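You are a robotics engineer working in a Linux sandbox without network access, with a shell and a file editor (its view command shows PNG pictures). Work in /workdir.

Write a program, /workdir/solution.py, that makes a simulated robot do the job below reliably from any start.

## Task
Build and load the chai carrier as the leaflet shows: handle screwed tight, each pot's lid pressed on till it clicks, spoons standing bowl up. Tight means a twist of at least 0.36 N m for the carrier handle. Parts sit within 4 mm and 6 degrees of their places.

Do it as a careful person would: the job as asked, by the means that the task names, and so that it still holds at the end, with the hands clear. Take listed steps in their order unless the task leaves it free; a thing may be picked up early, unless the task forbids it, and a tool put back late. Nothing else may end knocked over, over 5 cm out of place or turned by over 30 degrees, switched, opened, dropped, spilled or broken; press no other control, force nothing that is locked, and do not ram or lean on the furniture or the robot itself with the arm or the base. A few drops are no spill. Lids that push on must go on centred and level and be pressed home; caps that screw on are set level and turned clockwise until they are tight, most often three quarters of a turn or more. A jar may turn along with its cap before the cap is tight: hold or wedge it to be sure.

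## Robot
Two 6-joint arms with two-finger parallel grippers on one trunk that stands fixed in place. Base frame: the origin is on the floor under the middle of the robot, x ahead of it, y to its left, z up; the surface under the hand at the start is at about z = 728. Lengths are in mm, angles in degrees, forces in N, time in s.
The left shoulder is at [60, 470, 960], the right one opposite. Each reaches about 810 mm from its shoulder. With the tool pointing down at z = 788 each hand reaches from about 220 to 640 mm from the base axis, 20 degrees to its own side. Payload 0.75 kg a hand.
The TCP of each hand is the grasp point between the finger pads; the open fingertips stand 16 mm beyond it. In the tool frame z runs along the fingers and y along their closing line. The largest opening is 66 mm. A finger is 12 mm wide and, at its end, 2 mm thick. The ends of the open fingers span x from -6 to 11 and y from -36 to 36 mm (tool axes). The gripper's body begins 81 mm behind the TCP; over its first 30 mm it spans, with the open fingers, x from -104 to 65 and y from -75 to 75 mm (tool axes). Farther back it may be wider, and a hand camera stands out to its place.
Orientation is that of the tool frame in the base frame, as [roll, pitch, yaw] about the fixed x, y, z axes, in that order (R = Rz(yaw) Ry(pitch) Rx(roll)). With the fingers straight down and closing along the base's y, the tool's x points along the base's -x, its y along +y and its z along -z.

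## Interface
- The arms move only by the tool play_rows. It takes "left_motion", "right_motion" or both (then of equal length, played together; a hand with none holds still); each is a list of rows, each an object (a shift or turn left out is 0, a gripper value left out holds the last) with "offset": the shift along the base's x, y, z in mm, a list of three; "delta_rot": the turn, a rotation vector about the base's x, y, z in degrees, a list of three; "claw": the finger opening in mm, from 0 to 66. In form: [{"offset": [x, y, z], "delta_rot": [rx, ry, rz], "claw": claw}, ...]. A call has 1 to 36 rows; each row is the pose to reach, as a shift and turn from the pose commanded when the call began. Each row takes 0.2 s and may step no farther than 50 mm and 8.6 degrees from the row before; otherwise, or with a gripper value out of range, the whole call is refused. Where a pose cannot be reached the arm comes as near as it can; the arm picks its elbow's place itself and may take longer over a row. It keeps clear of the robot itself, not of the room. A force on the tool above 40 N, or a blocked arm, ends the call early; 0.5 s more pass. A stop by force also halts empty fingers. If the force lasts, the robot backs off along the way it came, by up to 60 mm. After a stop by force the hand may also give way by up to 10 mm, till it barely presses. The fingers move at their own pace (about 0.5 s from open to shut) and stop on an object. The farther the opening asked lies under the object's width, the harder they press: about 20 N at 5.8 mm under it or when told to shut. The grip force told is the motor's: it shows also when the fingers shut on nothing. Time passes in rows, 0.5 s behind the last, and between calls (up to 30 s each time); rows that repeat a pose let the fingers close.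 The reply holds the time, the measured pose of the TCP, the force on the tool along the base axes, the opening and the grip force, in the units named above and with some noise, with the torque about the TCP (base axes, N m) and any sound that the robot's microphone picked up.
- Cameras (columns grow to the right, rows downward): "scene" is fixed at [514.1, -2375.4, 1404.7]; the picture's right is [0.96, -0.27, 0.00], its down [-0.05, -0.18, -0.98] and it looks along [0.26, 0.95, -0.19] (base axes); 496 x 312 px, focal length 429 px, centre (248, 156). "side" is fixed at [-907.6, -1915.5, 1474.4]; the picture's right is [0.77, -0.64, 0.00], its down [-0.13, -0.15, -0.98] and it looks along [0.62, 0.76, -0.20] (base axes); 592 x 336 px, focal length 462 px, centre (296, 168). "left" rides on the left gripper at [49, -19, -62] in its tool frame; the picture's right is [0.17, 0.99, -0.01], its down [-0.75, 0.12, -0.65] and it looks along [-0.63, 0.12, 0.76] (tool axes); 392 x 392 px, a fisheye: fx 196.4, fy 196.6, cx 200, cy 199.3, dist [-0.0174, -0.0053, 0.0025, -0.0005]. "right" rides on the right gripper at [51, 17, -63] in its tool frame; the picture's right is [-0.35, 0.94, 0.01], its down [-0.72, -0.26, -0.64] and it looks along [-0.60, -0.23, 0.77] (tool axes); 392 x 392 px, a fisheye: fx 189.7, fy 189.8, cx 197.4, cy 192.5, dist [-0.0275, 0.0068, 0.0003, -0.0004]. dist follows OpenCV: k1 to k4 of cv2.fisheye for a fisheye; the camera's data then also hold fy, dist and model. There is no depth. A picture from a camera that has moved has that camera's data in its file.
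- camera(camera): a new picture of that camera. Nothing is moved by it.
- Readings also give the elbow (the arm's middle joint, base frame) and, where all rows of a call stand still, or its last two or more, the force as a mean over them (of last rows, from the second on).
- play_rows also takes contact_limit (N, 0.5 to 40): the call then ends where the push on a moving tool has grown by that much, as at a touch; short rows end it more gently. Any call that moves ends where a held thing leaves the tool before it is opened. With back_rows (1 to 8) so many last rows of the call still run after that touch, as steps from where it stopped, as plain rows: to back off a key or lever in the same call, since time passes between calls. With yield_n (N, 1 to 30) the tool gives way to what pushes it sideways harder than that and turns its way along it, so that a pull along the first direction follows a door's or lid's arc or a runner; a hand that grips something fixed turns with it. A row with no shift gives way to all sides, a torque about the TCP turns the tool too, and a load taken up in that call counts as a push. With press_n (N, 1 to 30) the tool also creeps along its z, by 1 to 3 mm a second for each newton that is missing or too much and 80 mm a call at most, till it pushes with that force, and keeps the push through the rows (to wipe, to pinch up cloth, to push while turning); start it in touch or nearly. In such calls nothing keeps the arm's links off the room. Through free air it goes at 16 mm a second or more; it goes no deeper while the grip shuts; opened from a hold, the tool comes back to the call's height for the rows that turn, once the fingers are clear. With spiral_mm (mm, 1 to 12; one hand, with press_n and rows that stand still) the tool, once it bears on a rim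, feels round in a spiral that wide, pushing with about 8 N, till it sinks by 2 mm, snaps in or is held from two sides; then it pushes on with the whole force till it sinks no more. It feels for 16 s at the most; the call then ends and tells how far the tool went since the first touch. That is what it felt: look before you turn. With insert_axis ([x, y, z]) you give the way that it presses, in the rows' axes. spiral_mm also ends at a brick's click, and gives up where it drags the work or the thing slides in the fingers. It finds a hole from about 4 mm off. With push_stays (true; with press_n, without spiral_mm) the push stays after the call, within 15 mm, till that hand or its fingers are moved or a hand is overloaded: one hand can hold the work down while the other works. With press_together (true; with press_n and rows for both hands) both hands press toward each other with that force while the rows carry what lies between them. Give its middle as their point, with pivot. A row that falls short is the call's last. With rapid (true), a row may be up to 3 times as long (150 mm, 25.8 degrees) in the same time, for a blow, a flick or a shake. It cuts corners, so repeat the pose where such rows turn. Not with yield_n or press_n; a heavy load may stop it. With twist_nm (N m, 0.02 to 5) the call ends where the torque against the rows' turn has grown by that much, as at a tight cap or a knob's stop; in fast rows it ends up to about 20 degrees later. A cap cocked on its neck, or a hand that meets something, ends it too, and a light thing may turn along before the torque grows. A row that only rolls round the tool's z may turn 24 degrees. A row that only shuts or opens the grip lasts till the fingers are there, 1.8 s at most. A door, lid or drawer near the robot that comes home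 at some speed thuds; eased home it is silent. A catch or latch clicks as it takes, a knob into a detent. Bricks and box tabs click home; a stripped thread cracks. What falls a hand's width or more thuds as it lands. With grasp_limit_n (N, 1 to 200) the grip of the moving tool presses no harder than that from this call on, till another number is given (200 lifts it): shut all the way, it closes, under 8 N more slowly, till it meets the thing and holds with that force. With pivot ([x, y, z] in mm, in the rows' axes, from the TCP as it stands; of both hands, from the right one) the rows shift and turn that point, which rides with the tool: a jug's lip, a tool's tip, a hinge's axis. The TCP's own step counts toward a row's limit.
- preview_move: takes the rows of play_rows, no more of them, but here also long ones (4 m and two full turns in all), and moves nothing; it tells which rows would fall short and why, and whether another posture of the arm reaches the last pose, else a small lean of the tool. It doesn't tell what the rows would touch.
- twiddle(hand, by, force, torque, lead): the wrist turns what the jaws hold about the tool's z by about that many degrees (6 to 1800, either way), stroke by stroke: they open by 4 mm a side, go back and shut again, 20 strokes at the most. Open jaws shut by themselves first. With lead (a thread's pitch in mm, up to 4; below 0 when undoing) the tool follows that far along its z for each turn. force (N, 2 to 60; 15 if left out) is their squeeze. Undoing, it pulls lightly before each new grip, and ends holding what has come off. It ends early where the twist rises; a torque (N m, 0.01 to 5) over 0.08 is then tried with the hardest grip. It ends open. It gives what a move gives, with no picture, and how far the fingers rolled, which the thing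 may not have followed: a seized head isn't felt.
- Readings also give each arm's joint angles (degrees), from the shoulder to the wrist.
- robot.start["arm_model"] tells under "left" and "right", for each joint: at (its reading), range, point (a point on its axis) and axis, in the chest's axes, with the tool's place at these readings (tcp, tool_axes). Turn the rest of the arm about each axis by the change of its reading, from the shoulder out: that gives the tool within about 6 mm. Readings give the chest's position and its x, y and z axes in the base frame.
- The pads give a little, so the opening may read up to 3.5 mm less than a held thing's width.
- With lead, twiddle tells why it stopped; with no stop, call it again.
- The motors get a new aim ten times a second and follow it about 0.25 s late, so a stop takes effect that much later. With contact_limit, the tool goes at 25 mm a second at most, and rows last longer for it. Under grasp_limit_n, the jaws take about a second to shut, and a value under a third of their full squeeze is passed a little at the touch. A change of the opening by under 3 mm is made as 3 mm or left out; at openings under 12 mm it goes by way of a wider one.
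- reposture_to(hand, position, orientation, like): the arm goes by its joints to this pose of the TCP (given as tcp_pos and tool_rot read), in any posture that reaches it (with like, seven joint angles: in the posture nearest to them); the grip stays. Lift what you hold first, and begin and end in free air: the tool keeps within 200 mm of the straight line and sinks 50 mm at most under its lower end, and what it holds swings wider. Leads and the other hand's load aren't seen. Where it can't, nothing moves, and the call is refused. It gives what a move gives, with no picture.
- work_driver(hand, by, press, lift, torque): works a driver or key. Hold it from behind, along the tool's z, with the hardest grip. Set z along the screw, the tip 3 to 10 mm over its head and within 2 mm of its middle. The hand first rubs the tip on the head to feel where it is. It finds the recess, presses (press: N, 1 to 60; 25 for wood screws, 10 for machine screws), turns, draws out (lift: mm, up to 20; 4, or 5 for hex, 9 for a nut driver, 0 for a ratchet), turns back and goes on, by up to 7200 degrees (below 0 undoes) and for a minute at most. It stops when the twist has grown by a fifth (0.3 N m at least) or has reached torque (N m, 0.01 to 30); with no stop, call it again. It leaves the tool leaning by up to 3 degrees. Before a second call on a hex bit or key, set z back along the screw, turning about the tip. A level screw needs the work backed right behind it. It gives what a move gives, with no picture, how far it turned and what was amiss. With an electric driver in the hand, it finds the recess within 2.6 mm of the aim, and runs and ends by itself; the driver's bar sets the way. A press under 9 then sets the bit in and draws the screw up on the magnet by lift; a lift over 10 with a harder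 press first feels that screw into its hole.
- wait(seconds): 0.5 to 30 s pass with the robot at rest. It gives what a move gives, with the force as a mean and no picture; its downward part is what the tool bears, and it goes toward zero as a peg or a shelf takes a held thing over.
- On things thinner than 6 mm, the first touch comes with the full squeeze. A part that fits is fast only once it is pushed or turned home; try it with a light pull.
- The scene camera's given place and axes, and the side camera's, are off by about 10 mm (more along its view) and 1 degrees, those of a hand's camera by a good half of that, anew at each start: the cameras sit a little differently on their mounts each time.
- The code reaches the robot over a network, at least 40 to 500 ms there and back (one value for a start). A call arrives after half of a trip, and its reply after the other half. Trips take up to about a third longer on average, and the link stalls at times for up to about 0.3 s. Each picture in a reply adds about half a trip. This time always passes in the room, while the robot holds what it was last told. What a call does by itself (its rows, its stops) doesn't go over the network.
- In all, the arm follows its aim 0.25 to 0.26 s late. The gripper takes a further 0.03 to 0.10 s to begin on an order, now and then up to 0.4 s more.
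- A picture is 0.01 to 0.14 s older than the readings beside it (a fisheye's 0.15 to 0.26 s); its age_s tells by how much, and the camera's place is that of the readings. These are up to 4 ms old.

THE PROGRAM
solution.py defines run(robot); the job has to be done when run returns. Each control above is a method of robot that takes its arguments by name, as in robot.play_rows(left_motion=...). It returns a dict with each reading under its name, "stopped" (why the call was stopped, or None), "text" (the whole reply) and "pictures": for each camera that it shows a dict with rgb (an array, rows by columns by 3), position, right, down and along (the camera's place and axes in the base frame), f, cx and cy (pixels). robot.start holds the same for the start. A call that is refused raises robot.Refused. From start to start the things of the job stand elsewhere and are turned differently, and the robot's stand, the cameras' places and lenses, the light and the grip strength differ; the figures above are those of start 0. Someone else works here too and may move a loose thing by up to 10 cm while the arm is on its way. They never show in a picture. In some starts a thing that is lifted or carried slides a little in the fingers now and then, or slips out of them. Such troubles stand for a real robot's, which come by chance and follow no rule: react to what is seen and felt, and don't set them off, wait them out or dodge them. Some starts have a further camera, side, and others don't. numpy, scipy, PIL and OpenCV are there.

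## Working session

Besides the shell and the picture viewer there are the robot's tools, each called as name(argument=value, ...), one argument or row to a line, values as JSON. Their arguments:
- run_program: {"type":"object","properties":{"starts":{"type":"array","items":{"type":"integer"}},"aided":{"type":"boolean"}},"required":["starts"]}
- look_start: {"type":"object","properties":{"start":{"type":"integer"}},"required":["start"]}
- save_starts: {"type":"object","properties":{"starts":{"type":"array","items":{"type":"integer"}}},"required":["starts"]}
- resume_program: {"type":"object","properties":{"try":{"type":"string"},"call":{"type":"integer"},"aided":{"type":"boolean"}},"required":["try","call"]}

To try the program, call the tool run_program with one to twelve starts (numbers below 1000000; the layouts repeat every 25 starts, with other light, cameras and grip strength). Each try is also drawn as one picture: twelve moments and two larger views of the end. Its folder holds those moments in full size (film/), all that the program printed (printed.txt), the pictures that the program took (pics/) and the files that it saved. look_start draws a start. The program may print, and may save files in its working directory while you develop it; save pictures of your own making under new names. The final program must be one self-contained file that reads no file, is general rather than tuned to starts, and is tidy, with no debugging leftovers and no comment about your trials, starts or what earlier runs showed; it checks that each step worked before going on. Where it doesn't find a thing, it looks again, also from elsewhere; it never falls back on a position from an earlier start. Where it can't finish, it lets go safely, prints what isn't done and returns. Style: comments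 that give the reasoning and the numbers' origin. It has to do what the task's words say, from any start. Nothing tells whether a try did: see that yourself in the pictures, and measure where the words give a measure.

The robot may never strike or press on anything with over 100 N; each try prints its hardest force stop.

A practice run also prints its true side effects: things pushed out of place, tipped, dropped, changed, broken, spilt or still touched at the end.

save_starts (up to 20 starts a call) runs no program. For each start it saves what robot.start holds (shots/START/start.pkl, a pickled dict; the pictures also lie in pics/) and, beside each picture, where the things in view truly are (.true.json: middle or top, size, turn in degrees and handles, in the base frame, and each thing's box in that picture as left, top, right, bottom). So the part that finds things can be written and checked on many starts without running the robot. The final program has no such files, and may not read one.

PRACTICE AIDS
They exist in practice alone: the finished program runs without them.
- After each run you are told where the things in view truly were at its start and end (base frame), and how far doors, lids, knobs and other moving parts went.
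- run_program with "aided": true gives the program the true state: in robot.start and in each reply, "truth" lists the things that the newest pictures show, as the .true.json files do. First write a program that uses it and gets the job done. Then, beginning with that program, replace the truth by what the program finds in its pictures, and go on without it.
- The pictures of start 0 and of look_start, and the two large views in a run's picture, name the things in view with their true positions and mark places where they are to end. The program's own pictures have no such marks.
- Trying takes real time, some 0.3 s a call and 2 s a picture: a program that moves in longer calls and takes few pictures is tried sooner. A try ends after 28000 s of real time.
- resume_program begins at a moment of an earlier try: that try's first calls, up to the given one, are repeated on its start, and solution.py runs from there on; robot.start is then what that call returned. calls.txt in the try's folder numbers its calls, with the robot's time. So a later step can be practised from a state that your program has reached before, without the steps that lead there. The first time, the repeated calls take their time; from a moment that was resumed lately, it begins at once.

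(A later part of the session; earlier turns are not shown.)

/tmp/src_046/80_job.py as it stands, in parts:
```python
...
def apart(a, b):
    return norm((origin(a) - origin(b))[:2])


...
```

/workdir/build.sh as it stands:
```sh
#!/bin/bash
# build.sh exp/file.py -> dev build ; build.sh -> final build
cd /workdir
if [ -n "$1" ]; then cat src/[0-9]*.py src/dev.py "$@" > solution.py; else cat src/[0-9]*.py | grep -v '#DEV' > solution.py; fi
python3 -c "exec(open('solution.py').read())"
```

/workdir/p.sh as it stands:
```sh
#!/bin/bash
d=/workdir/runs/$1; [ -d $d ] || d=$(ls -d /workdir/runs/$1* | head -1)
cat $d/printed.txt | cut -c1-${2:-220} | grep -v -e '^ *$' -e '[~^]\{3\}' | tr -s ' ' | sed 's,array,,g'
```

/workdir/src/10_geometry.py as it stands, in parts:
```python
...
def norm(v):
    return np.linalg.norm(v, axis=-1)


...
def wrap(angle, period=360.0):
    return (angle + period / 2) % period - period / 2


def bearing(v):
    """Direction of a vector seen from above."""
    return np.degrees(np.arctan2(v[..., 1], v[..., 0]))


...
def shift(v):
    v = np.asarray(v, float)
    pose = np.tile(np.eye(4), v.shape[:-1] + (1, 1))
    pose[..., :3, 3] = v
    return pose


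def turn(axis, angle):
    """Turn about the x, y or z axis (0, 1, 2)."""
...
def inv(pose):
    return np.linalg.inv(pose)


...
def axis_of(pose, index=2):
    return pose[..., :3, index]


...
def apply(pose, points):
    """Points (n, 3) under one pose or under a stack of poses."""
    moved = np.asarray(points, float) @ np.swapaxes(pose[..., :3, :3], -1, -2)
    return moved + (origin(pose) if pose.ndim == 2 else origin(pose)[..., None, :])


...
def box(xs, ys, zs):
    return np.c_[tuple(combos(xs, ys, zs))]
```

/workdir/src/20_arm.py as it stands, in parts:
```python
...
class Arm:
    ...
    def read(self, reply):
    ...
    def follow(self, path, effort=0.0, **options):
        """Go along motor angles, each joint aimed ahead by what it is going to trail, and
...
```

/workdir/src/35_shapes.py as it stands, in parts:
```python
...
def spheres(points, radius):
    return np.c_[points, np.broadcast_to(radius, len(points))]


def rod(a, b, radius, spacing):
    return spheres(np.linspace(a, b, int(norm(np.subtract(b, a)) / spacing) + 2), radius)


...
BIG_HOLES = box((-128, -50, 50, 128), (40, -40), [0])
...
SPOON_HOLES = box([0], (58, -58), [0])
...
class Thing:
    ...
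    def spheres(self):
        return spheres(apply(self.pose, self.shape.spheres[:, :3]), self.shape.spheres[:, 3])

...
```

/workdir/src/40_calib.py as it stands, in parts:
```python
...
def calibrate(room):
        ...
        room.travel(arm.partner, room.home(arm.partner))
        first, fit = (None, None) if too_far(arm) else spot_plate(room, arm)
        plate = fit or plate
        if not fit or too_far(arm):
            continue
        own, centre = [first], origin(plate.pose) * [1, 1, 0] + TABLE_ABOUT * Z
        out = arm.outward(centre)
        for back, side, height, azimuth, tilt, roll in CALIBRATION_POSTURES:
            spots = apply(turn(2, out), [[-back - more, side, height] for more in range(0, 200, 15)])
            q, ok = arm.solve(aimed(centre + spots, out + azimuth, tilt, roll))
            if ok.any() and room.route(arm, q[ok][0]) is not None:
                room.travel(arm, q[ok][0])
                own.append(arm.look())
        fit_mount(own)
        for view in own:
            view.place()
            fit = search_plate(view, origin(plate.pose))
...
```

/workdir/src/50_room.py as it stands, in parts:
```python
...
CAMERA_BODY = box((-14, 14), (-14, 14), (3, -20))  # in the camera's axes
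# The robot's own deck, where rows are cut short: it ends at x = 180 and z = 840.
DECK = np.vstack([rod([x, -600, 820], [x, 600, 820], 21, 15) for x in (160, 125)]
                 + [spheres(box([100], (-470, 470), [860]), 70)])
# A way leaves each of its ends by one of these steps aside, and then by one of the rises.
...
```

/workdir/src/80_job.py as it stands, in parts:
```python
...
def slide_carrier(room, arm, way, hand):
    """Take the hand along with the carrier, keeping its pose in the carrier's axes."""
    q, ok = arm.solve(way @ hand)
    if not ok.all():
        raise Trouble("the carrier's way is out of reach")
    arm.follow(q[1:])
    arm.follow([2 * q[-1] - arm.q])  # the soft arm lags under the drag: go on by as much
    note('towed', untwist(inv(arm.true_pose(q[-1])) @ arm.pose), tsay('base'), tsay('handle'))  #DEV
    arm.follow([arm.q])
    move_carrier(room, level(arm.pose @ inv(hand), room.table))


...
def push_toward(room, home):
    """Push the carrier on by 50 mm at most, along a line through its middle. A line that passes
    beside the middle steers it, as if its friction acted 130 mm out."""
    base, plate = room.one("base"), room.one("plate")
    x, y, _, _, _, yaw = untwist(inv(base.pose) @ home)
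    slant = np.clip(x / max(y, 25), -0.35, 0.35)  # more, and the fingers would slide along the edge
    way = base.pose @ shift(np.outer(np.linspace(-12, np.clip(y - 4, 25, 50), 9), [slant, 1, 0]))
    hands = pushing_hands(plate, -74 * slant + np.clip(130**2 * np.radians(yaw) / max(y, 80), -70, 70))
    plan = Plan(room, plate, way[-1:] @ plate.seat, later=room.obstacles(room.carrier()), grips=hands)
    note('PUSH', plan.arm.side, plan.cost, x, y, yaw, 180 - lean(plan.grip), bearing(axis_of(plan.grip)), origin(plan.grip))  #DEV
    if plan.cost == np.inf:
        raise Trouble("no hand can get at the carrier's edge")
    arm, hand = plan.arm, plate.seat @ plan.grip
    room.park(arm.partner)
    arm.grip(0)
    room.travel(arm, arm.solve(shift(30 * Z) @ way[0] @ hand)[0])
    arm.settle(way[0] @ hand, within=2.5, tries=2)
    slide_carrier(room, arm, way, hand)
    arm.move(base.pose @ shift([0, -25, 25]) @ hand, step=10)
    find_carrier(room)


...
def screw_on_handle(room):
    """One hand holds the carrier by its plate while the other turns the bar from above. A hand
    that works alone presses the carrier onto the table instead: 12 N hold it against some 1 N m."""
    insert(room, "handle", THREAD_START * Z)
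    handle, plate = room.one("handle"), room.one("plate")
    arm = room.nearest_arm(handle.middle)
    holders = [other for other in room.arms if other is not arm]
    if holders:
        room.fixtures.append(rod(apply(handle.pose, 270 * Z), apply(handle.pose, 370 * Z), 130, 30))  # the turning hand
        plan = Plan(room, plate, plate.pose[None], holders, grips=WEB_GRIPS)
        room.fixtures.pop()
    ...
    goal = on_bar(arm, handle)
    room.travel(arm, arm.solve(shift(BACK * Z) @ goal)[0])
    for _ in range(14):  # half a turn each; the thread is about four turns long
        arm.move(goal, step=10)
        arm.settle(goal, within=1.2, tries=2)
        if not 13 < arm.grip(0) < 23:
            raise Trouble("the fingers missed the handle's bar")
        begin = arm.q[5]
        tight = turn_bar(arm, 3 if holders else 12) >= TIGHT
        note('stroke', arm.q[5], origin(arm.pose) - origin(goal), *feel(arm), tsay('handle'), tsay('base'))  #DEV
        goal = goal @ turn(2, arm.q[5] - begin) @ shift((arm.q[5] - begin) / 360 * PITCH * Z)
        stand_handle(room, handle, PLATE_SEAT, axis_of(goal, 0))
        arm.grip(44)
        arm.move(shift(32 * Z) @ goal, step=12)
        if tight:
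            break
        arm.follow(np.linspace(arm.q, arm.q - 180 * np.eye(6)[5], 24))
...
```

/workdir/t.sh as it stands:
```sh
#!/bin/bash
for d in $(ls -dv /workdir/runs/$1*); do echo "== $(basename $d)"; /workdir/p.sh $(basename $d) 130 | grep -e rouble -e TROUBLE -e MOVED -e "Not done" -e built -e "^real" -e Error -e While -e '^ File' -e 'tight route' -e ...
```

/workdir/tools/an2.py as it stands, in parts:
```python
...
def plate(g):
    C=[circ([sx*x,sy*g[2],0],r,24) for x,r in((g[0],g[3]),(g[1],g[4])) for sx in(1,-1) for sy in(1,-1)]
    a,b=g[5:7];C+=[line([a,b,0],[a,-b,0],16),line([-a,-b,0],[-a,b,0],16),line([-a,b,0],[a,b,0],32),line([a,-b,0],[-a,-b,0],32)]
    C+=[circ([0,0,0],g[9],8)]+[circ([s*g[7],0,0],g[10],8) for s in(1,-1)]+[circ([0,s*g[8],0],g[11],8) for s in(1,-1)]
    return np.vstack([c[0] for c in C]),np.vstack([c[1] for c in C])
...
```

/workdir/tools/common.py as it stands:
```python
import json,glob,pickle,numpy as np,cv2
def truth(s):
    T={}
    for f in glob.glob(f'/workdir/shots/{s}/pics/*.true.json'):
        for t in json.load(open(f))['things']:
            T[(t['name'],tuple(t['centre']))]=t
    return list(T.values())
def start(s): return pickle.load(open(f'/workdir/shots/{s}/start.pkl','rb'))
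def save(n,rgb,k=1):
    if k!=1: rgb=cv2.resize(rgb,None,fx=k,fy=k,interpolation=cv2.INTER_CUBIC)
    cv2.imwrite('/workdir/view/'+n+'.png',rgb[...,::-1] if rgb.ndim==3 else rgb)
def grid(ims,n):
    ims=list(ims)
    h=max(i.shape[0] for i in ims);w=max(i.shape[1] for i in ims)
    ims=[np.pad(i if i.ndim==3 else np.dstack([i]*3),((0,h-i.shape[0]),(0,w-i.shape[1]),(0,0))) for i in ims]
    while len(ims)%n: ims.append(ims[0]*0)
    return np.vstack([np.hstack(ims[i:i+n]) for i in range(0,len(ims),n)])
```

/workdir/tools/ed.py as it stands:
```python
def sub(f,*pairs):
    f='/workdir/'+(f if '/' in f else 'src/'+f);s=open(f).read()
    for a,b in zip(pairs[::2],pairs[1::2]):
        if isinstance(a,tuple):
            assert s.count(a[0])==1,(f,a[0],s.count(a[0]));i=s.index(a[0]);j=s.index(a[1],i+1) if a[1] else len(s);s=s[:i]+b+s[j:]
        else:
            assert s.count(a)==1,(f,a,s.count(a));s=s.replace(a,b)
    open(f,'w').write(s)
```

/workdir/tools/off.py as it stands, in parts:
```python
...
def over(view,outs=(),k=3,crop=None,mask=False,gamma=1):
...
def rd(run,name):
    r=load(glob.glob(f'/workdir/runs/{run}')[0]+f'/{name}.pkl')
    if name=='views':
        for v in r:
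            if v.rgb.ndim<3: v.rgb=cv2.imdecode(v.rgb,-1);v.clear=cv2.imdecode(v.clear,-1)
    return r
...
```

```bash
cd /workdir/tools && cat > x.py <<'EOF'
exec(open('off.py').read())
L=rd('058_start377','log')
for c,name,kw,r in L[:30]:
    print(c,name,len(kw.get('left_motion',[])),r['left_tcp_pos'],r['left_joint angles'],[k for k in r if 'reach' in k]) if name!='camera' else print(c,'cam')
EOF
python3 x.py; cd ..; ./p.sh 058_start227 170 | sed -n '/CHECKPOINT 11/,/CHECKPOINT 12/p' | head -24; grep -h "robot's body" runs/04*/printed.txt runs/05[0-2]*/printed.txt | cut -c1-150 | head
```

```text
1 reposture_to 0 [359.6, 421.8, 1018.1] [9.1, -9.5, 0.0, 108.6, 0.1, 81.4, 8.9] []
2 reposture_to 0 [359.6, 421.8, 1018.1] [9.1, -9.5, 0.0, 108.6, 0.1, 81.4, 8.9] []
3 play_rows 0 [359.6, 421.8, 1018.1] [9.0, -9.5, 0.0, 108.6, 0.2, 81.4, 8.9] []
4 play_rows 0 [359.6, 421.8, 1018.1] [9.0, -9.5, 0.0, 108.6, 0.2, 81.4, 8.9] []
5 play_rows 16 [332.5, 120.7, 1017.7] [52.4, 6.9, 0.0, 90.8, -0.8, 67.6, 32.8] []
6 cam
7 play_rows 8 [349.7, 39.3, 1017.7] [56.8, 22.4, 0.0, 68.3, -1.9, 74.9, 36.8] []
8 cam
9 play_rows 14 [280.7, 221.4, 1016.7] [48.0, -14.0, 0.0, 114.8, 0.6, 64.0, 27.6] []
10 cam
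11 play_rows 20 [343.0, 512.1, 1014.4] [-16.1, -15.9, 0.0, 116.4, 11.3, 75.8, -38.3] []
12 play_rows 9 [298.5, 600.0, 1019.0] [-39.3, -16.7, 0.0, 116.7, 14.9, 80.1, -61.9] []
13 cam
14 play_rows 20 [278.8, 565.1, 964.2] [-25.6, -22.9, 0.0, 131.6, 2.8, 66.7, 69.4] []
15 play_rows 4 [276.5, 562.6, 959.7] [-24.5, -23.5, 0.0, 133.1, 1.8, 65.3, 82.8] []
16 cam
17 play_rows 20 [264.6, 410.5, 939.7] [41.9, -17.3, 0.0, 137.5, -28.8, 73.4, 110.2] []
18 play_rows 5 [258.0, 385.9, 942.9] [52.8, -16.5, 0.0, 138.2, -33.6, 75.0, 114.7] []
19 cam
20 play_rows 20 [324.3, 506.9, 966.8] [-8.0, -28.6, 0.0, 138.1, 0.1, 48.4, 0.0] []
21 play_rows 4 [324.1, 508.5, 933.6] [-8.5, -25.4, 0.0, 142.7, 0.5, 40.5, -0.7] []
22 cam
23 play_rows 20 [227.2, 606.3, 943.0] [-68.8, -16.3, 0.0, 138.0, 33.5, 74.9, -114.7] []
24 play_rows 1 [227.1, 606.4, 943.0] [-68.8, -16.3, 0.0, 138.0, 33.5, 75.0, -114.8] []
25 cam
26 play_rows 20 [161.5, 575.2, 978.0] [-90.1, -32.2, 0.0, 143.4, 30.6, 90.9, 15.0] []
27 play_rows 20 [136.1, 521.8, 993.2] [-111.9, -48.7, 0.0, 149.3, 28.2, 107.2, 152.6] []
28 play_rows 7 [136.2, 518.3, 993.5] [-113.3, -49.9, 0.0, 149.7, 28.0, 108.3, 161.6] ['left hand out of reach, approached as far as the arm can']
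29 play_rows 2 [136.2, 518.3, 993.5] [-113.3, -50.0, 0.0, 149.7, 28.0, 108.3, 161.6] []
30 reposture_to 0 [136.4, 518.1, 993.3] [-112.9, -50.0, 0.0, 149.7, 28.0, 108.2, 162.1] []
[610/101] CHECKPOINT 11 clock 1028.9
[610/101] PLAN white pot left False 3.37 0.07 0.0 [ 1.2 -2.2 62. ] [242.6 23.4 714.7]
[614/102] seen white pot 2.68 [-0.3 0.2 0.6 0. 0. 0. ]
[616/102] at [-0.5 0.4 0. 0. -0.1 0.2]
[617/102] width 48.8 [ 0.1 1.3 0.2 -0.1 0. -0.2]
[619/103] hold white pot 0.86 94 [ 0.2 0.2 0.9 0.3 0.2 -0. ] 48.8
[622/104] hold white pot 0.9 96 [ 0.6 -0. -0.7 -0. -0.6 -0. ] 48.8
[624/104] put [1.3 0.2 1.1]
[627/105] seen white pot 2.71 [ 1.2 0.1 0.7 0. 0. -0. ]
[627/105] PLAN white pot right True 0.54 0.01 0.0 [ 1.6 -1.9 62. ] [ 413.3 -149.8 720.4]
[634/106] seen white pot 2.3 [ 0.4 -0.5 0.7 0. 0. -0. ]
[636/106] at [ 0.4 -0.7 -0.7 -0. 0. -0.1]
[637/106] width 47.4 [ 0.3 -0.7 -0.5 0.1 -0.2 -0.1]
[638/106] robot says {'stopped': 'stopped in row 5 (right hand): the held thing left the tool; the commanded pose is now the measured one', 'stopped in row 5 (right ha
Trouble with the white pot in its hole: the white pot has slipped out of the fingers.
[638/106] TROUBLE Trouble at insert>fetch>pick>move>_devfollow>follow>play
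[645/107] carrier 0.84 310 [-0.6 0.8 1.1 0.1 0.2 0. ]
[653/110] looked again []
[653/110] PLAN white pot right True 0.77 6.99 7.0 [ 2.4 1.4 61.7] [ 414.1 -149. 719.8]
[659/111] seen white pot 2.05 [-0.1 -0.7 0.6 -0. 0. -0.1]
[662/111] at [ 0.7 -0.7 1.8 0.1 0.1 0.1]
[663/111] width 47.8 [ 2.4 -1.8 2. 0.5 0.6 0.1]
[665/112] hold white pot 0.94 89 [ 1.6 0.6 -2. -0. 0. -0. ] 47.8
[668/113] hold white pot 0.77 89 [ 0.2 0.2 -0.4 -0. 0. -0. ] 47.8
```

```bash
cd /workdir/tools && cat > e.py <<'EOF'
from ed import *
sub('50_room.py', '''it ends at x = 180 and z = 840.''', '''it ends at x = 180 and z = 840, and bears the arms' feet.''',
'''+ [spheres(box([100], (-470, 470), [860]), 70)])''', '''+ [rod([100, y, 860], [60, y, 990], 70, 45) for y in (-470, 470)])''')
sub('40_calib.py', '''            spots = apply(''', '''            back = min(back, apart(plate.pose, arm.nominal) - 240)  # nearer, the hand meets its own arm
            spots = apply(''')
sub('80_job.py', '12 N hold it against some 1 N m', '8 N hold it against some 1 N m', '3 if holders else 12', '3 if holders else 8')
EOF
python3 e.py; cd ..; ./build.sh exp/full.py; sed -n '75,205p' src/30_view.py
```

```text
    def tone(self):
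        """The picture on a scale on which contrast depends little on the light."""
        return np.log(blur(self.rgb, 0.6) + 60)

    def project(self, points):
        p = (points - self.eye) @ self.pose[:3, :3]
        off = norm(p[..., :2]) + 1e-9
        angle = np.arctan2(off, p[..., 2])
        bent = angle * np.polyval(self.bend, np.minimum(angle**2, 2.4))
        return p[..., :2] * (bent / off)[..., None] * self.focal + self.centre

    def rays(self, pixels):
        flat = (pixels - self.centre) / self.focal
        angle = bent = norm(flat) + 1e-9
        for _ in range(4):
            angle = bent / np.polyval(self.bend, np.minimum(angle**2, 2.4))
        local = np.concatenate([flat * (np.sin(angle) / bent)[..., None], np.cos(angle)[..., None]], -1)
        return local @ self.pose[:3, :3].T

    def cover(self, corners, margin=2):
        """Mask of the pixels that a convex body with these corners hides."""
        a, b = np.triu_indices(len(corners), 1)  # straight edges bulge in a fisheye
        pixels = self.project(np.vstack([corners, (corners[a] + corners[b]) / 2]))
        mask = np.zeros(self.rgb.shape[:2], np.uint8)
        hull = cv2.convexHull(np.int32(pixels.round()))
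        cv2.fillConvexPoly(mask, hull, 1)
        return cv2.polylines(mask, [hull], True, 1, 2 * margin) if margin else mask

    def sees(self, points):
        return (sample(self.clear, self.project(points)) > 0) & past_deck(self.eye, points)

    def across(self, points, tangents):
        """Pixels of outline points, and the unit vectors across the outline there."""
        pixels = self.project(points)
        along = unit(self.project(points + 0.1 * tangents) - pixels)
        return pixels, along[..., ::-1] * [-1, 1]

    def find_edges(self, outline, reach):
        """For each outline point the likeliest edge within `reach` steps across it: its
        place, the direction across (per step), a weight from 0 to 1, and whether the point
        is in view. A step is a pixel, but 0.75 mm at least: no model here is finer."""
        pixels, normal = self.across(outline[:, :3], outline[:, 3:6])
        zoom = np.maximum(1, 0.75 * self.focal[0] / norm(outline[:, :3] - self.eye))[:, None]
        normal = normal * zoom
        steps = np.arange(-reach - 2.5, reach + 2.6, 0.5)
        spots = pixels[:, None] + normal[:, None] * steps[:, None]
        tone, along = self.tone, normal[:, None, ::-1] * [1, -1]
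        profile = sum(sample(tone, spots + k * along) for k in (-1, 0, 1)) / 3
        change = norm(profile[:, 5:-3] - profile[:, 3:-5])
        grey = profile.mean(2)
        ridge = grey[:, 4:-4] - np.maximum(grey[:, :-8], grey[:, 8:]) * 0.6 \
            - np.minimum(grey[:, :-8], grey[:, 8:]) * 0.4
        strength = np.where(outline[:, 6:7] == RIDGE, ridge, change)
        steps = steps[4:-4]
        before, here, after = strength[:, :-2], strength[:, 1:-1], strength[:, 2:]
        free = sample(self.clear, spots)[:, 5:-5] > 0
        peak = (here >= before) & (here >= after) & free
        merit = peak * np.sqrt(np.maximum(here, 0)) * np.exp(-0.5 * (steps[1:-1] / reach)**2)
        best = np.arange(len(pixels)), merit.argmax(1)
        curve = before[best] - 2 * here[best] + after[best] - 1e-9
        offset = steps[best[1] + 1] + 0.25 * np.clip((before[best] - after[best]) / curve, -1, 1)
        # Grain alone gives about 0.02; a proper edge gives 0.1 or more.
        weight = peak[best] * np.clip((here[best] - 0.02) / 0.06, 0, 1)
        visible = free[:, free.shape[1] // 2] & past_deck(self.eye, outline[:, :3])
        return pixels + normal * offset[:, None], normal / zoom**2, weight * visible, visible

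    def tone_at(self, points):
        """The tone at points of the room, and whether they are in clear view."""
        pixels = self.project(points)
        return sample(self.tone, pixels), sample(self.clear, pixels) * past_deck(self.eye, points)


def ring(centre, radius, count, kind=STEP):
    """Outline of a level circle. An outline has a row (point, tangent, kind) per point."""
    out = heading(np.arange(count) * 360 / count)
    return np.c_[centre + radius * out, np.cross(Z, out), np.full(count, kind)]


def edge(a, b, count, kind=STEP):
    a, b = np.asarray(a, float), np.asarray(b, float)
    part = (np.arange(count)[:, None] + 0.5) / count
    return np.c_[a + (b - a) * part, np.tile(unit(b - a), (count, 1)), np.full(count, kind)]


def rectangle(half_x, half_y, height, spacing=8):
    corners = [np.array([i * half_x, j * half_y, height]) for i, j in ((1, 1), (-1, 1), (-1, -1), (1, -1))]
    return np.vstack([edge(a, b, int(norm(b - a) / spacing) + 1)
                      for a, b in zip(corners, corners[1:] + corners[:1])])


def placed(pose, outline):
    return np.c_[apply(pose, outline[:, :3]), outline[:, 3:6] @ pose[:3, :3].T, outline[:, 6:]]


class Fit:
    """The pose at which a thing's outline lies on the edges in some views.

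    outline(eye) gives the outline in the thing's own axes as seen from there. `slack` is
    how far the pose may plausibly be off the guess, along and about the axes of `about`.
    `share` tells how much of the visible outline found an edge within a pixel."""

    def __init__(self, outline, guess, views, slack, reaches=(6, 4, 3, 2, 2), screens=(), about=None):
        offset = np.eye(4) if about is None else inv(about) @ guess
        root = np.array([untwist(n) for n in offset @ NUDGES[1:] @ inv(offset)]) / 0.01 / np.maximum(slack, 0.01)
        prior = root @ root.T
        self.pose = guess
        for reach in reaches:
            slopes, misses, weights, seen = [], [], [], []
            for view in views:
                local = outline(apply(inv(self.pose), view.eye))
                points = placed(self.pose, local)
                found, normal, weight, visible = view.find_edges(points, reach)
                for screen in screens:
                    visible = visible & ~screen.hides(points[:, :3], view.eye)
                nudged = self.pose @ NUDGES
                miss = ((view.project(apply(nudged, local[:, :3])) - found) * normal).sum(-1)
                slopes.append((miss[1:] - miss[0]).T / 0.01)
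                misses.append(miss[0])
                weights.append(weight * visible)
                seen.append(visible)
            slope, miss, weight, seen = map(np.concatenate, (slopes, misses, weights, seen))
            drift, step = untwist(inv(guess) @ self.pose), np.zeros(6)
            for scale in np.array([1, 0.6, 0.4, 0.3, 0.3]) * reach:
                # Neighbouring points err together, so each counts as good to 1 px only.
                trust = weight / (1 + ((miss + slope @ step) / scale)**2)**2
                self.firmness = slope.T @ (slope * trust[:, None])
                step = -np.linalg.solve(self.firmness + prior, slope.T @ (trust * miss) + prior @ drift)
            self.pose = self.pose @ twist(step)
        self.count, self.in_view = int(seen.sum()), seen.mean()
        self.share = float(weight @ (np.abs(miss + slope @ step) < 1)) / max(self.count, 1)
        self.doubt = np.sqrt(np.diag(np.linalg.inv(self.firmness + prior)))
```

run_program(
  starts=[377,402],
  aided=true,
)

```text
start 377: the program ran to its end; ended at 1026 s after 663 calls; force stops 0; side effects: none; picture: runs/059_start377/film.png
truly, at the start (base frame, mm): carrier base middle [525.0, 489.0, 762.0], turned -90.0 degrees; spacer sleeve middle [588.0, 238.0, 751.0], turned -115.0 degrees; ring plate middle [324.0, 495.0, 752.0], turned -78.0 degrees; cutting glass middle [284.0, 728.0, 777.0], turned 20.0 degrees; cutting glass middle [324.0, 845.0, 777.0], turned -142.0 degrees; cutting glass middle [652.0, 257.0, 777.0], turned -90.0 degrees; cutting glass middle [205.0, 701.0, 777.0], turned -158.0 degrees; cutting glass middle [490.0, 776.0, 777.0], turned 129.0 degrees; cutting glass middle [217.0, 780.0, 777.0], turned 36.0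 degrees; white sugar pot middle [387.0, 706.0, 769.0], turned 117.0 degrees; green fennel pot middle [485.0, 210.0, 769.0], turned 114.0 degrees; stirring spoon middle [368.0, 216.0, 800.0], turned -83.0 degrees; stirring spoon middle [373.0, 172.0, 800.0], turned -92.0 degrees; carrier handle middle [328.0, 233.0, 749.0], turned -57.0 degrees; white pot lid middle [500.0, 125.0, 748.0], turned 162.0 degrees; green pot lid middle [636.0, 173.0, 748.0], turned -169.0 degrees
truly, at the end (base frame, mm): carrier base middle [525.0, 488.0, 762.0], turned -91.0 degrees; ring plate middle [525.0, 488.0, 775.0], turned -91.0 degrees; cutting glass middle [567.0, 536.0, 782.0], turned 108.0 degrees; cutting glass middle [486.0, 616.0, 782.0], turned -153.0 degrees; cutting glass middle [564.0, 437.0, 782.0], turned 50.0 degrees; cutting glass middle [484.0, 437.0, 782.0], turned 17.0 degrees; cutting glass middle [568.0, 615.0, 782.0], turned -169.0 degrees; cutting glass middle [486.0, 538.0, 782.0], turned 124.0 degrees; white sugar pot middle [561.0, 360.0, 774.0], turned 31.0 degrees; green fennel pot middle [483.0, 360.0, 774.0], turned 91.0 degrees; stirring spoon middle [465.0, 488.0, 799.0], turned 38.0 degrees; stirring spoon middle [580.0, 485.0, 799.0], turned 57.0 degrees; carrier handle middle [525.0, 488.0, 847.0], turned 147.0 degrees; white pot lid middle [561.0, 360.0, 814.0], turned 175.0 degrees; green pot lid middle [483.0, 360.0, 814.0], turned -81.0 degrees; plate rest middle [325.0, 495.0, 742.0], turned -78.0 degrees

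start 402: the program ran to its end; ended at 1496 s after 709 calls; force stops 0; side effects: none; picture: runs/059_start402/film.png
truly, at the start (base frame, mm): carrier base middle [598.0, -484.0, 761.0], turned -135.0 degrees; spacer sleeve middle [466.0, -707.0, 750.0], turned -160.0 degrees; ring plate middle [460.0, -338.0, 751.0], turned -123.0 degrees; cutting glass middle [597.0, -145.0, 776.0], turned -25.0 degrees; cutting glass middle [707.0, -90.0, 776.0], turned 173.0 degrees; cutting glass middle [523.0, -738.0, 776.0], turned -135.0 degrees; cutting glass middle [522.0, -108.0, 776.0], turned 157.0 degrees; cutting glass middle [776.0, -257.0, 776.0], turned 84.0 degrees; cutting glass middle [586.0, -60.0, 776.0], turned -9.0 degrees; white sugar pot middle [653.0, -234.0, 768.0], turned 72.0 degrees; green fennel pot middle [372.0, -653.0, 768.0], turned 69.0 degrees; stirring spoon middle [294.0, -566.0, 799.0], turned -128.0 degrees; stirring spoon middle [267.0, -601.0, 799.0], turned -137.0 degrees; carrier handle middle [277.0, -527.0, 748.0], turned -102.0 degrees; white pot lid middle [323.0, -724.0, 747.0], turned 117.0 degrees; green pot lid middle [453.0, -787.0, 747.0], turned 146.0 degrees
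truly, at the end (base frame, mm): carrier base middle [597.0, -485.0, 761.0], turned -135.0 degrees; spacer sleeve middle [597.0, -485.0, 755.0], turned -144.0 degrees; ring plate middle [597.0, -485.0, 773.0], turned 44.0 degrees; cutting glass middle [662.0, -477.0, 781.0], turned 170.0 degrees; cutting glass middle [662.0, -367.0, 781.0], turned 88.0 degrees; cutting glass middle [590.0, -548.0, 781.0], turned -160.0 degrees; cutting glass middle [533.0, -491.0, 781.0], turned 141.0 degrees; cutting glass middle [718.0, -424.0, 781.0], turned 8.0 degrees; cutting glass middle [606.0, -420.0, 781.0], turned -144.0 degrees; white sugar pot middle [535.0, -603.0, 773.0], turned 106.0 degrees; green fennel pot middle [476.0, -546.0, 773.0], turned 158.0 degrees; stirring spoon middle [635.0, -528.0, 798.0], turned 73.0 degrees; stirring spoon middle [554.0, -442.0, 798.0], turned -25.0 degrees; carrier handle middle [597.0, -485.0, 846.0], turned 124.0 degrees; white pot lid middle [535.0, -603.0, 813.0], turned 142.0 degrees; green pot lid middle [476.0, -546.0, 813.0], turned 179.0 degrees
```

```bash
cd /workdir && ./t.sh 059 8; cd tools; cat > fin.py <<'EOF'
exec(open('off.py').read())
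# final true offsets from the places, by kind
rows={}
for d in sorted(glob.glob(f'/workdir/runs/{sys.argv[1]}')):
    if 'built and loaded' not in open(d+'/printed.txt').read(): continue
    L=rd(d.split('/')[-1],'log');T=[l[3]['truth'] for l in L if 'truth' in l[3]][-1]
    b=[t for t in T if t['name']=='carrier base'][0];B=shift([*b['centre'][:2],b['foot_top_z'][0]])@turn(2,wrap(b['yaw']+90,180)-90)
    for t in T:
        k=t['name'].split()[-1]
        P={'glass':BIG_HOLES,'pot':BIG_HOLES,'lid':BIG_HOLES,'spoon':SPOON_HOLES,'plate':[0*Z],'handle':[0*Z],'sleeve':[0*Z]}.get(k)
        if P is None: continue
        p=apply(inv(B),t['centre']);e=norm((np.array(P)-p)[:,:2]).min()
        rows.setdefault(k,[]).append((e,t['tilt'],t['foot_top_z'][0]-b['foot_top_z'][0]))
for k,r in rows.items():
    r=np.array(r);print(k,len(r),'off pct50/90/99/max',np.percentile(r[:,0],[50,90,99,100]),'>4:',(r[:,0]>4).sum(),'tilt',np.bincount(np.int32(r[:,1])),'z',np.unique(r[:,2]))
EOF
python3 fin.py '05*'
```

```text
== 059_start377
The carrier is built and loaded.
real 1001 MB 690 cpu 86
== 059_start402
Trouble with the handle screwed on tight: no hand can get at the handle.
[129/44] TROUBLE Trouble at screw_on_handle>insert>fetch>pick>grasp>get_ready
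[510/79] !!MOVED cutting glass [707.0, -90.0, 776.0] [665.0, -129.0, 776.0] 0 hands [663, 67]
Trouble with glass 6 in its hole: the glass is not where it should be.
[511/80] TROUBLE Trouble at insert>fetch>pick>grasp>look_closely
The carrier is built and loaded.
real 1399 MB 661 cpu 129
sleeve 33 off pct50/90/99/max [1.   1.33 1.41 1.41] >4: 0 tilt [33] z [4. 5.]
plate 36 off pct50/90/99/max [1.   1.41 1.41 1.41] >4: 0 tilt [36] z [38. 39.]
glass 216 off pct50/90/99/max [1.64 2.79 4.04 4.22] >4: 4 tilt [216] z [5.]
pot 72 off pct50/90/99/max [1.57 2.82 3.38 3.45] >4: 0 tilt [72] z [5.]
spoon 72 off pct50/90/99/max [3.61 5.52 6.15 6.23] >4: 32 tilt [ 0  0  5 23 24 15  5] z [4. 5.]
handle 36 off pct50/90/99/max [0. 0. 0. 0.] >4: 0 tilt [36] z [41. 42.]
lid 72 off pct50/90/99/max [1.57 2.82 3.38 3.45] >4: 0 tilt [72] z [66. 67.]
```

```bash
cd /workdir && sed -n '/^SHAPES/,/^class Thing/p' src/35_shapes.py; cd tools; cat > x.py <<'EOF'
exec(open('off.py').read())
R=[]
for d in sorted(glob.glob('/workdir/runs/05*')+glob.glob('/workdir/runs/04[6-9]*')):
    if 'built and loaded' not in open(d+'/printed.txt').read(): continue
    L=rd(d.split('/')[-1],'log');L=[l for l in L if 'truth' in l[3]]
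    txt=open(d+'/printed.txt').read().splitlines()
    ck=lambda n:int([x for x in txt if f'CHECKPOINT {n} ' in x][0][1:].split('/')[0])
    def state(T):
        b=[t for t in T if t['name']=='carrier base'][0];B=shift([*b['centre'][:2],0])@turn(2,wrap(b['yaw']+90,180)-90)
        pl=[t for t in T if t['name']=='ring plate'][0]
        sp=sorted([t for t in T if t['name']=='stirring spoon'],key=lambda t:-apply(inv(B),t['centre'])[1])
        if len(sp)<2: return np.full(12,np.nan)
        return np.r_[apply(inv(B),pl['centre'])[:2],*[np.r_[(apply(inv(B),t['centre'])-h)[:2],t['tilt'],wrap(t['yaw']-bearing(axis_of(B,0))),t['foot_top_z'][0]-b['foot_top_z'][0]] for t,h in zip(sp,SPOON_HOLES)]]
    try: c=ck(17)
    except: continue
    a=state([l for l in L if l[0]<=c][-1][3]['truth']);e=state(L[-1][3]['truth'])
    R.append((a,e))
    if len(R)%3==0: print(d[-12:],np.round(a,0),np.round(e,0))
R=np.array(R);print(len(R));print(np.nanmean(R,0));print(np.nanstd(R,0))
for k in (0,1): print(np.bincount(np.int32(np.nan_to_num(R[:,k][:,[4,9]].ravel()))))
np.save('/tmp/sp.npy',R)
EOF
python3 x.py
```

```text
SHAPES = {
    "plate": Perforated(boxes=[((-162, 162), (-74, 74), (-3, 0))]),
    "base": Shape(lathe((TRAY_FLOOR, STUD_TOP - 0.5, 3.8))
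                  + [(at + a, at + b, ra, rb) for at in PIN_HOLES
                     for a, b, ra, rb in lathe((TRAY_FLOOR, 38, 7), (38, PIN_TOP, 3))]
                  + [(at + TRAY_FLOOR * Z, at + 19 * Z, 8.5, 8.5) for at in SPOON_HOLES],
                  boxes=[((-165, 165), (-77, 77), (0, 10))]),
    "sleeve": Shape(lathe((0, 34, 11)), lines=[ring(34 * Z, 4.6, 10)], spacing=3),
    "handle": Shape(lathe((0, 17.5, 12.9), (17.5, 25.5, 12.8, 5), (25.5, BAR_HEIGHT - 9, 5))
                    + [(x0 * X + BAR_HEIGHT * Z, x1 * X + BAR_HEIGHT * Z, r0, r1)
                       for x0, x1, r0, r1 in ((-39.6, 0, 8, 10.8), (0, 39.6, 10.8, 8))]),
    "glass": Shape(lathe((0, 85, 21, 28.5)), spacing=9, see_through=True,
                   lines=[ring(85 * Z, 27.7, 44, RIDGE), ring(7 * Z, 20, 16, RIDGE), ring(1 * Z, 20, 20, RIDGE)]),
    "pot": Shape(lathe((1, 69.3, 24.3)), lines=[ring(69.3 * Z, 22.3, 30)]),
    "lid": Shape(lathe((0, 11, 28), (11, 22, 6), (22, 27, 8))),
    "spoon": Shape(lathe((0, 86, 2.55)), ovals=[(102 * Z, np.array([12, 3.5, 18]))],
                   lines=[ring(0, 2.55, 40)]),  # its tip is small, but counts much
    # Not parts of the carrier: the plate's rest, and the block that the spoons stand in.
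    "rest": Shape(boxes=[((-95, -83), (-69, 69), (0, 16)), ((83, 95), (-69, 69), (0, 16)),
                         ((-84, 84), (-6, 6), (0, 6))]),
    "block": Shape(boxes=[((-40, 40), (-22, 22), (6, 36)), ((-100, 40), (-30, 30), (0, 6))], spacing=3),
    # Only in the way: the tiffin's bowls, and the leaflets, which lean back over their feet.
    "bowl": Shape(lathe((0, 52, 50)), spacing=6),
    "leaflet": Shape(boxes=[((-206, 206), (0, 3), (0, 300))], spacing=9,
                     lines=[placed(inv(LEANING), edge([x, 0, 1], [x, 150, 1], 16)) for x in (-207, 207)]),
}
SHAPES["leaflet"].spheres[:, 3] = 12  # its place is found only roughly
BLOCK_HOLES = box((-22, 22), [0], [6])


class Thing:
046_start152 [ -1.   0.  -5.  -1.   6.  19.   4.  -3.  -2.   4. -36.   5.] [ -1.   0.  -5.  -1.   6.  19.   4.  -3.  -2.   4. -36.   5.]
046_start170 [   1.    1.    4.   -1.    4. -122.    5.    4.    3.    5. -101.    4.] [   1.    1.    4.   -1.    4. -122.    5.    4.    3.    5. -101.    4.]
047_start161 [   1.    0.    5.   -4.    5. -147.    4.    3.    2.    4.  -82.    4.] [   1.    0.    5.   -4.    5. -147.    4.    3.    2.    4.  -82.    4.]
048_start164 [nan nan nan nan nan nan nan nan nan nan nan nan] [   0.    1.    1.   -2.    2. -151.    5.    4.    2.    6. -109.    4.]
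048_start169 [  -1.    1.   -0.    1.    0.   42.    5.    0.   -2.    2. -104.    5.] [  -1.   -0.   -6.   -1.    5.   44.    4.    2.   -2.    2. -103.    5.]
049_start167 [ -1.  -1.  -1.   1.   0.  31.   5.  -2.   1.   3. -67.   5.] [ -1.  -0.   0.  -3.   4.  30.   5.  -3.   2.   4. -60.   5.]
049_start174 [   1.    1.    5.    3.    5. -141.    4.    0.    3.    3.  -83.    5.] [   1.    0.    4.    3.    5. -140.    4.    4.    3.    5.  -82.    4.]
049_start193 [   1.   -0.    2.   -3.    3. -136.    5.    1.   -3.    4.   90.    4.] [   0.    0.    3.   -4.    4. -137.    5.    1.   -3.    5.   90.    4.]
050_start178 [-0.  0. -3. -1.  4. 27.  5. -1. -0.  0. 87.  5.] [-1. -0. -4. -2.  5. 27.  5. -4.  2.  4. 86.  5.]
050_start181 [ -0.  -1.  -0.  -3.   4.  33.   5.   4.  -3.   5. -69.   5.] [  1.   0.   1.  -2.   4.  32.   5.   4.  -3.   5. -69.   5.]
050_start186 [  0.   0.  -3.  -1.   4.  16.   5.   2.  -2.   3. -72.   5.] [ -1.   0.  -4.  -2.   4.  16.   4.   3.  -2.   3. -73.   5.]
051_start190 [ -1.   0.   0.   3.   3.  30.   4.  -0.  -0.   0. -53.   5.] [  0.   1.   1.   4.   3.  30.   4.   2.   4.   4. -53.   5.]
051_start194 [   0.    0.   -0.    1.    0.   38.    5.   -0.    2.    3. -110.    5.] [  -1.   -0.   -5.    3.    5.   38.    5.   -2.    2.    4. -111.    5.]
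051_start198 [  -0.    1.    1.    0.    0. -119.    5.    1.   -0.    0.  -86.    5.] [   0.    1.    2.    2.    2. -119.    4.    2.    2.    2.  -87.    4.]
051_start208 [ 1. -0. -1.  2.  2. 31.  5.  2. -2.  3. 53.  5.] [ 1.  0. -1. -2.  3. 31.  5.  4.  2.  5. 50.  5.]
052_start203 [-1. -0.  1. -2.  4. 25.  5. -1. -0.  0. 78.  5.] [-1. -1.  1. -3.  3. 26.  5. -4.  2.  4. 78.  5.]
052_start209 [  -1.   -0.   -4.    2.    5. -158.    4.    3.    2.    3.  -88.    4.] [   0.    0.   -3.    1.    5. -159.    4.    2.   -2.    2.  -89.    4.]
052_start223 [   0.    0.   -4.   -2.    5. -115.    4.    3.    3.    3.  -82.    4.] [  -1.    1.   -3.   -2.    5. -115.    4.    2.    3.    4.  -82.    4.]
058_start252 [  0.   0.   1.   4.   3.  25.   5.   1.  -2.   3. 100.   5.] [  0.   0.   1.   4.   3.  25.   5.   1.  -2.   3. 100.   5.]
059_start402 [   0.    0.    4.   -1.    3. -152.    4.    0.   -3.    3.  110.    5.] [   0.    0.    4.   -1.    3. -152.    4.    0.   -3.    3.  110.    5.]
60
[[ -0.05  -0.02  -0.51  -0.55   3.02 -49.24   4.57   0.55  -0.04   2.34 -19.59   4.71]
 [ -0.11   0.    -0.56  -0.93   4.17 -52.77   4.43   0.76   0.53   3.77 -19.4    4.45]]
[[ 0.67  0.61  2.62  2.22  1.82 87.46  0.5   2.03  2.09  1.77 89.86  0.46]
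 [ 0.72  0.59  3.11  2.6   1.04 88.09  0.5   2.77  2.6   1.05 90.73  0.5 ]]
[35  1  7 32 27 16  2]
[ 0  0  8 36 38 28 10]
```

```bash
cd /workdir && for r in 051_start198 051_start194 052_start203; do grep -E "CHECKPOINT (15|16|17) " runs/$r/printed.txt | tr '\n' ' '; echo; done; cd tools; cat > e.py <<'EOF'
from ed import *
sub('80_job.py', '''    arm.follow([2 * q[-1] - arm.q])  # the soft arm lags under the drag: go on by as much
''', '''    arm.follow(np.linspace(q[-1], 2 * q[-1] - arm.q, 4))  # the soft arm lags under the drag: go on by as much
''', '''np.clip(y - 4, 25, 50), 9), [slant, 1, 0]))''', '''np.clip(y - 4, 25, 50), 39), [slant, 1, 0]))''')
EOF
python3 e.py; cd ..; echo "RESUME=('051_start198',17)" > exp/r.py; ./build.sh exp/r.py; cat > tools/tilts.py <<'EOF'
exec(open('off.py').read())
L=rd(sys.argv[1],'log');last=None
for c,n,kw,r in L:
    if 'truth' not in r: continue
    T=r['truth'];sp=[t for t in T if t['name']=='stirring spoon'];b=[t for t in T if t['name']=='carrier base']
    s=[t['tilt'] for t in sp]+[int(b[0]['centre'][0])//20*20 if b else 0]
    if s!=last: print(c,n[:4],len(kw.get('left_motion',kw.get('right_motion',[]))),s,end=' | ')
    last=s
EOF
```

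```text
[834/161] CHECKPOINT 15 clock 1373.3 [857/165] CHECKPOINT 16 clock 1409.9 [909/173] CHECKPOINT 17 clock 1480.8 
[685/117] CHECKPOINT 15 clock 1201.3 [706/121] CHECKPOINT 16 clock 1242.3 [726/125] CHECKPOINT 17 clock 1279.0 
[727/139] CHECKPOINT 15 clock 1194.4 [746/143] CHECKPOINT 16 clock 1230.6 [769/147] CHECKPOINT 17 clock 1268.1 
```

resume_program(
  try="051_start198",
  call=909,
  aided=true,
)

```text
start 198: the program ran to its end; ended at 1705 s after 95 calls; force stops 0; side effects: none; picture: runs/060_start198/film.png
truly, at the start (base frame, mm): carrier base middle [614.0, -110.0, 762.0], turned -87.0 degrees; spacer sleeve middle [498.0, -388.0, 751.0], turned -103.0 degrees; ring plate middle [433.0, -106.0, 751.0], turned 89.0 degrees; cutting glass middle [427.0, 105.0, 776.0], turned 78.0 degrees; cutting glass middle [371.0, 162.0, 776.0], turned -96.0 degrees; cutting glass middle [640.0, 108.0, 776.0], turned -9.0 degrees; cutting glass middle [511.0, 232.0, 776.0], turned 89.0 degrees; cutting glass middle [662.0, -324.0, 776.0], turned 0.0 degrees; cutting glass middle [478.0, -513.0, 776.0], turned -65.0 degrees; white sugar pot middle [656.0, 184.0, 769.0], turned 63.0 degrees; green fennel pot middle [523.0, 93.0, 769.0], turned 87.0 degrees; stirring spoon middle [404.0, -386.0, 800.0], turned -7.0 degrees; stirring spoon middle [407.0, -432.0, 800.0], turned 166.0 degrees; carrier handle middle [338.0, -348.0, 741.0], turned 144.0 degrees; white pot lid middle [765.0, -414.0, 747.0], turned 117.0 degrees; green pot lid middle [580.0, -447.0, 747.0], turned -40.0 degrees
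truly, at the end (base frame, mm): carrier base middle [614.0, -110.0, 762.0], turned -87.0 degrees; spacer sleeve middle [614.0, -110.0, 755.0], turned -20.0 degrees; ring plate middle [614.0, -109.0, 774.0], turned 93.0 degrees; cutting glass middle [570.0, -62.0, 781.0], turned 32.0 degrees; cutting glass middle [645.0, 22.0, 781.0], turned -13.0 degrees; cutting glass middle [650.0, -58.0, 781.0], turned -6.0 degrees; cutting glass middle [566.0, 19.0, 781.0], turned 70.0 degrees; cutting glass middle [574.0, -161.0, 781.0], turned -18.0 degrees; cutting glass middle [654.0, -158.0, 781.0], turned -164.0 degrees; white sugar pot middle [659.0, -234.0, 774.0], turned -4.0 degrees; green fennel pot middle [579.0, -240.0, 774.0], turned 144.0 degrees; stirring spoon middle [670.0, -109.0, 799.0], turned 155.0 degrees; stirring spoon middle [559.0, -115.0, 799.0], turned -174.0 degrees; carrier handle middle [614.0, -110.0, 846.0], turned -158.0 degrees; white pot lid middle [659.0, -234.0, 813.0], turned -121.0 degrees; green pot lid middle [579.0, -240.0, 813.0], turned 8.0 degrees
```

```bash
cd /workdir/tools; python3 tilts.py 060_start198; echo; python3 tilts.py 051_start198 | tail -c 700; cat > x.py <<'EOF'
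exec(open('off.py').read())
V=rd('051_start198','views')
v=V[164];ims=[over(V[164],k=2),over(V[172],k=2)]
save('a',grid(ims,2))
print([t for t in v.truth if 'spoon' in t['name']])
EOF
python3 x.py
```

```text
910 play 20 [0, 0, 420] | 937 play 20 [1, 1, 440] | 938 play 19 [2, 2, 460] | 939 play 5 [3, 2, 480] | 949 play 20 [3, 0, 480] | 950 play 19 [3, 3, 520] | 961 play 20 [3, 3, 540] | 962 play 19 [3, 3, 560] | 963 play 5 [3, 3, 580] | 975 play 5 [3, 3, 600] | 
1 repo 0 [0, 2, 600] | 287 play 20 [0, 2, 460] | 288 play 4 [0, 2, 420] | 841 play 2 [1, 2, 420] | 844 play 20 [8, 2, 420] | 845 play 9 [2, 2, 420] | 847 play 4 [1, 2, 420] | 855 play 2 [2, 2, 420] | 856 play 6 [0, 2, 420] | 869 play 20 [0, 1, 420] | 902 play 2 [0, 0, 420] | 903 play 2 [0, 1, 420] | 907 play 2 [0, 0, 420] | 935 play 9 [1, 1, 460] | 936 play 2 [2, 0, 460] | 947 play 9 [1, 1, 520] | 948 play 2 [2, 0, 520] | 959 play 9 [1, 2, 560] | 960 play 2 [1, 1, 560] | 961 play 2 [1, 0, 560] | 969 play 9 [2, 2, 580] | 970 play 2 [2, 2, 600] | [{'name': 'stirring spoon', 'centre': [489.0, -119.0, 799.0], 'size': [24.0, 8.0, 120.0], 'yaw': 139.0, 'tilt': 0, 'foot_top_z': [739.0, 859.0]}, {'name': 'stirring spoon', 'centre': [407.0, -432.0, 800.0], 'size': [24.0, 8.0, 120.0], 'yaw': 166.0, 'tilt': 2, 'foot_top_z': [739.0, 860.0]}]
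```

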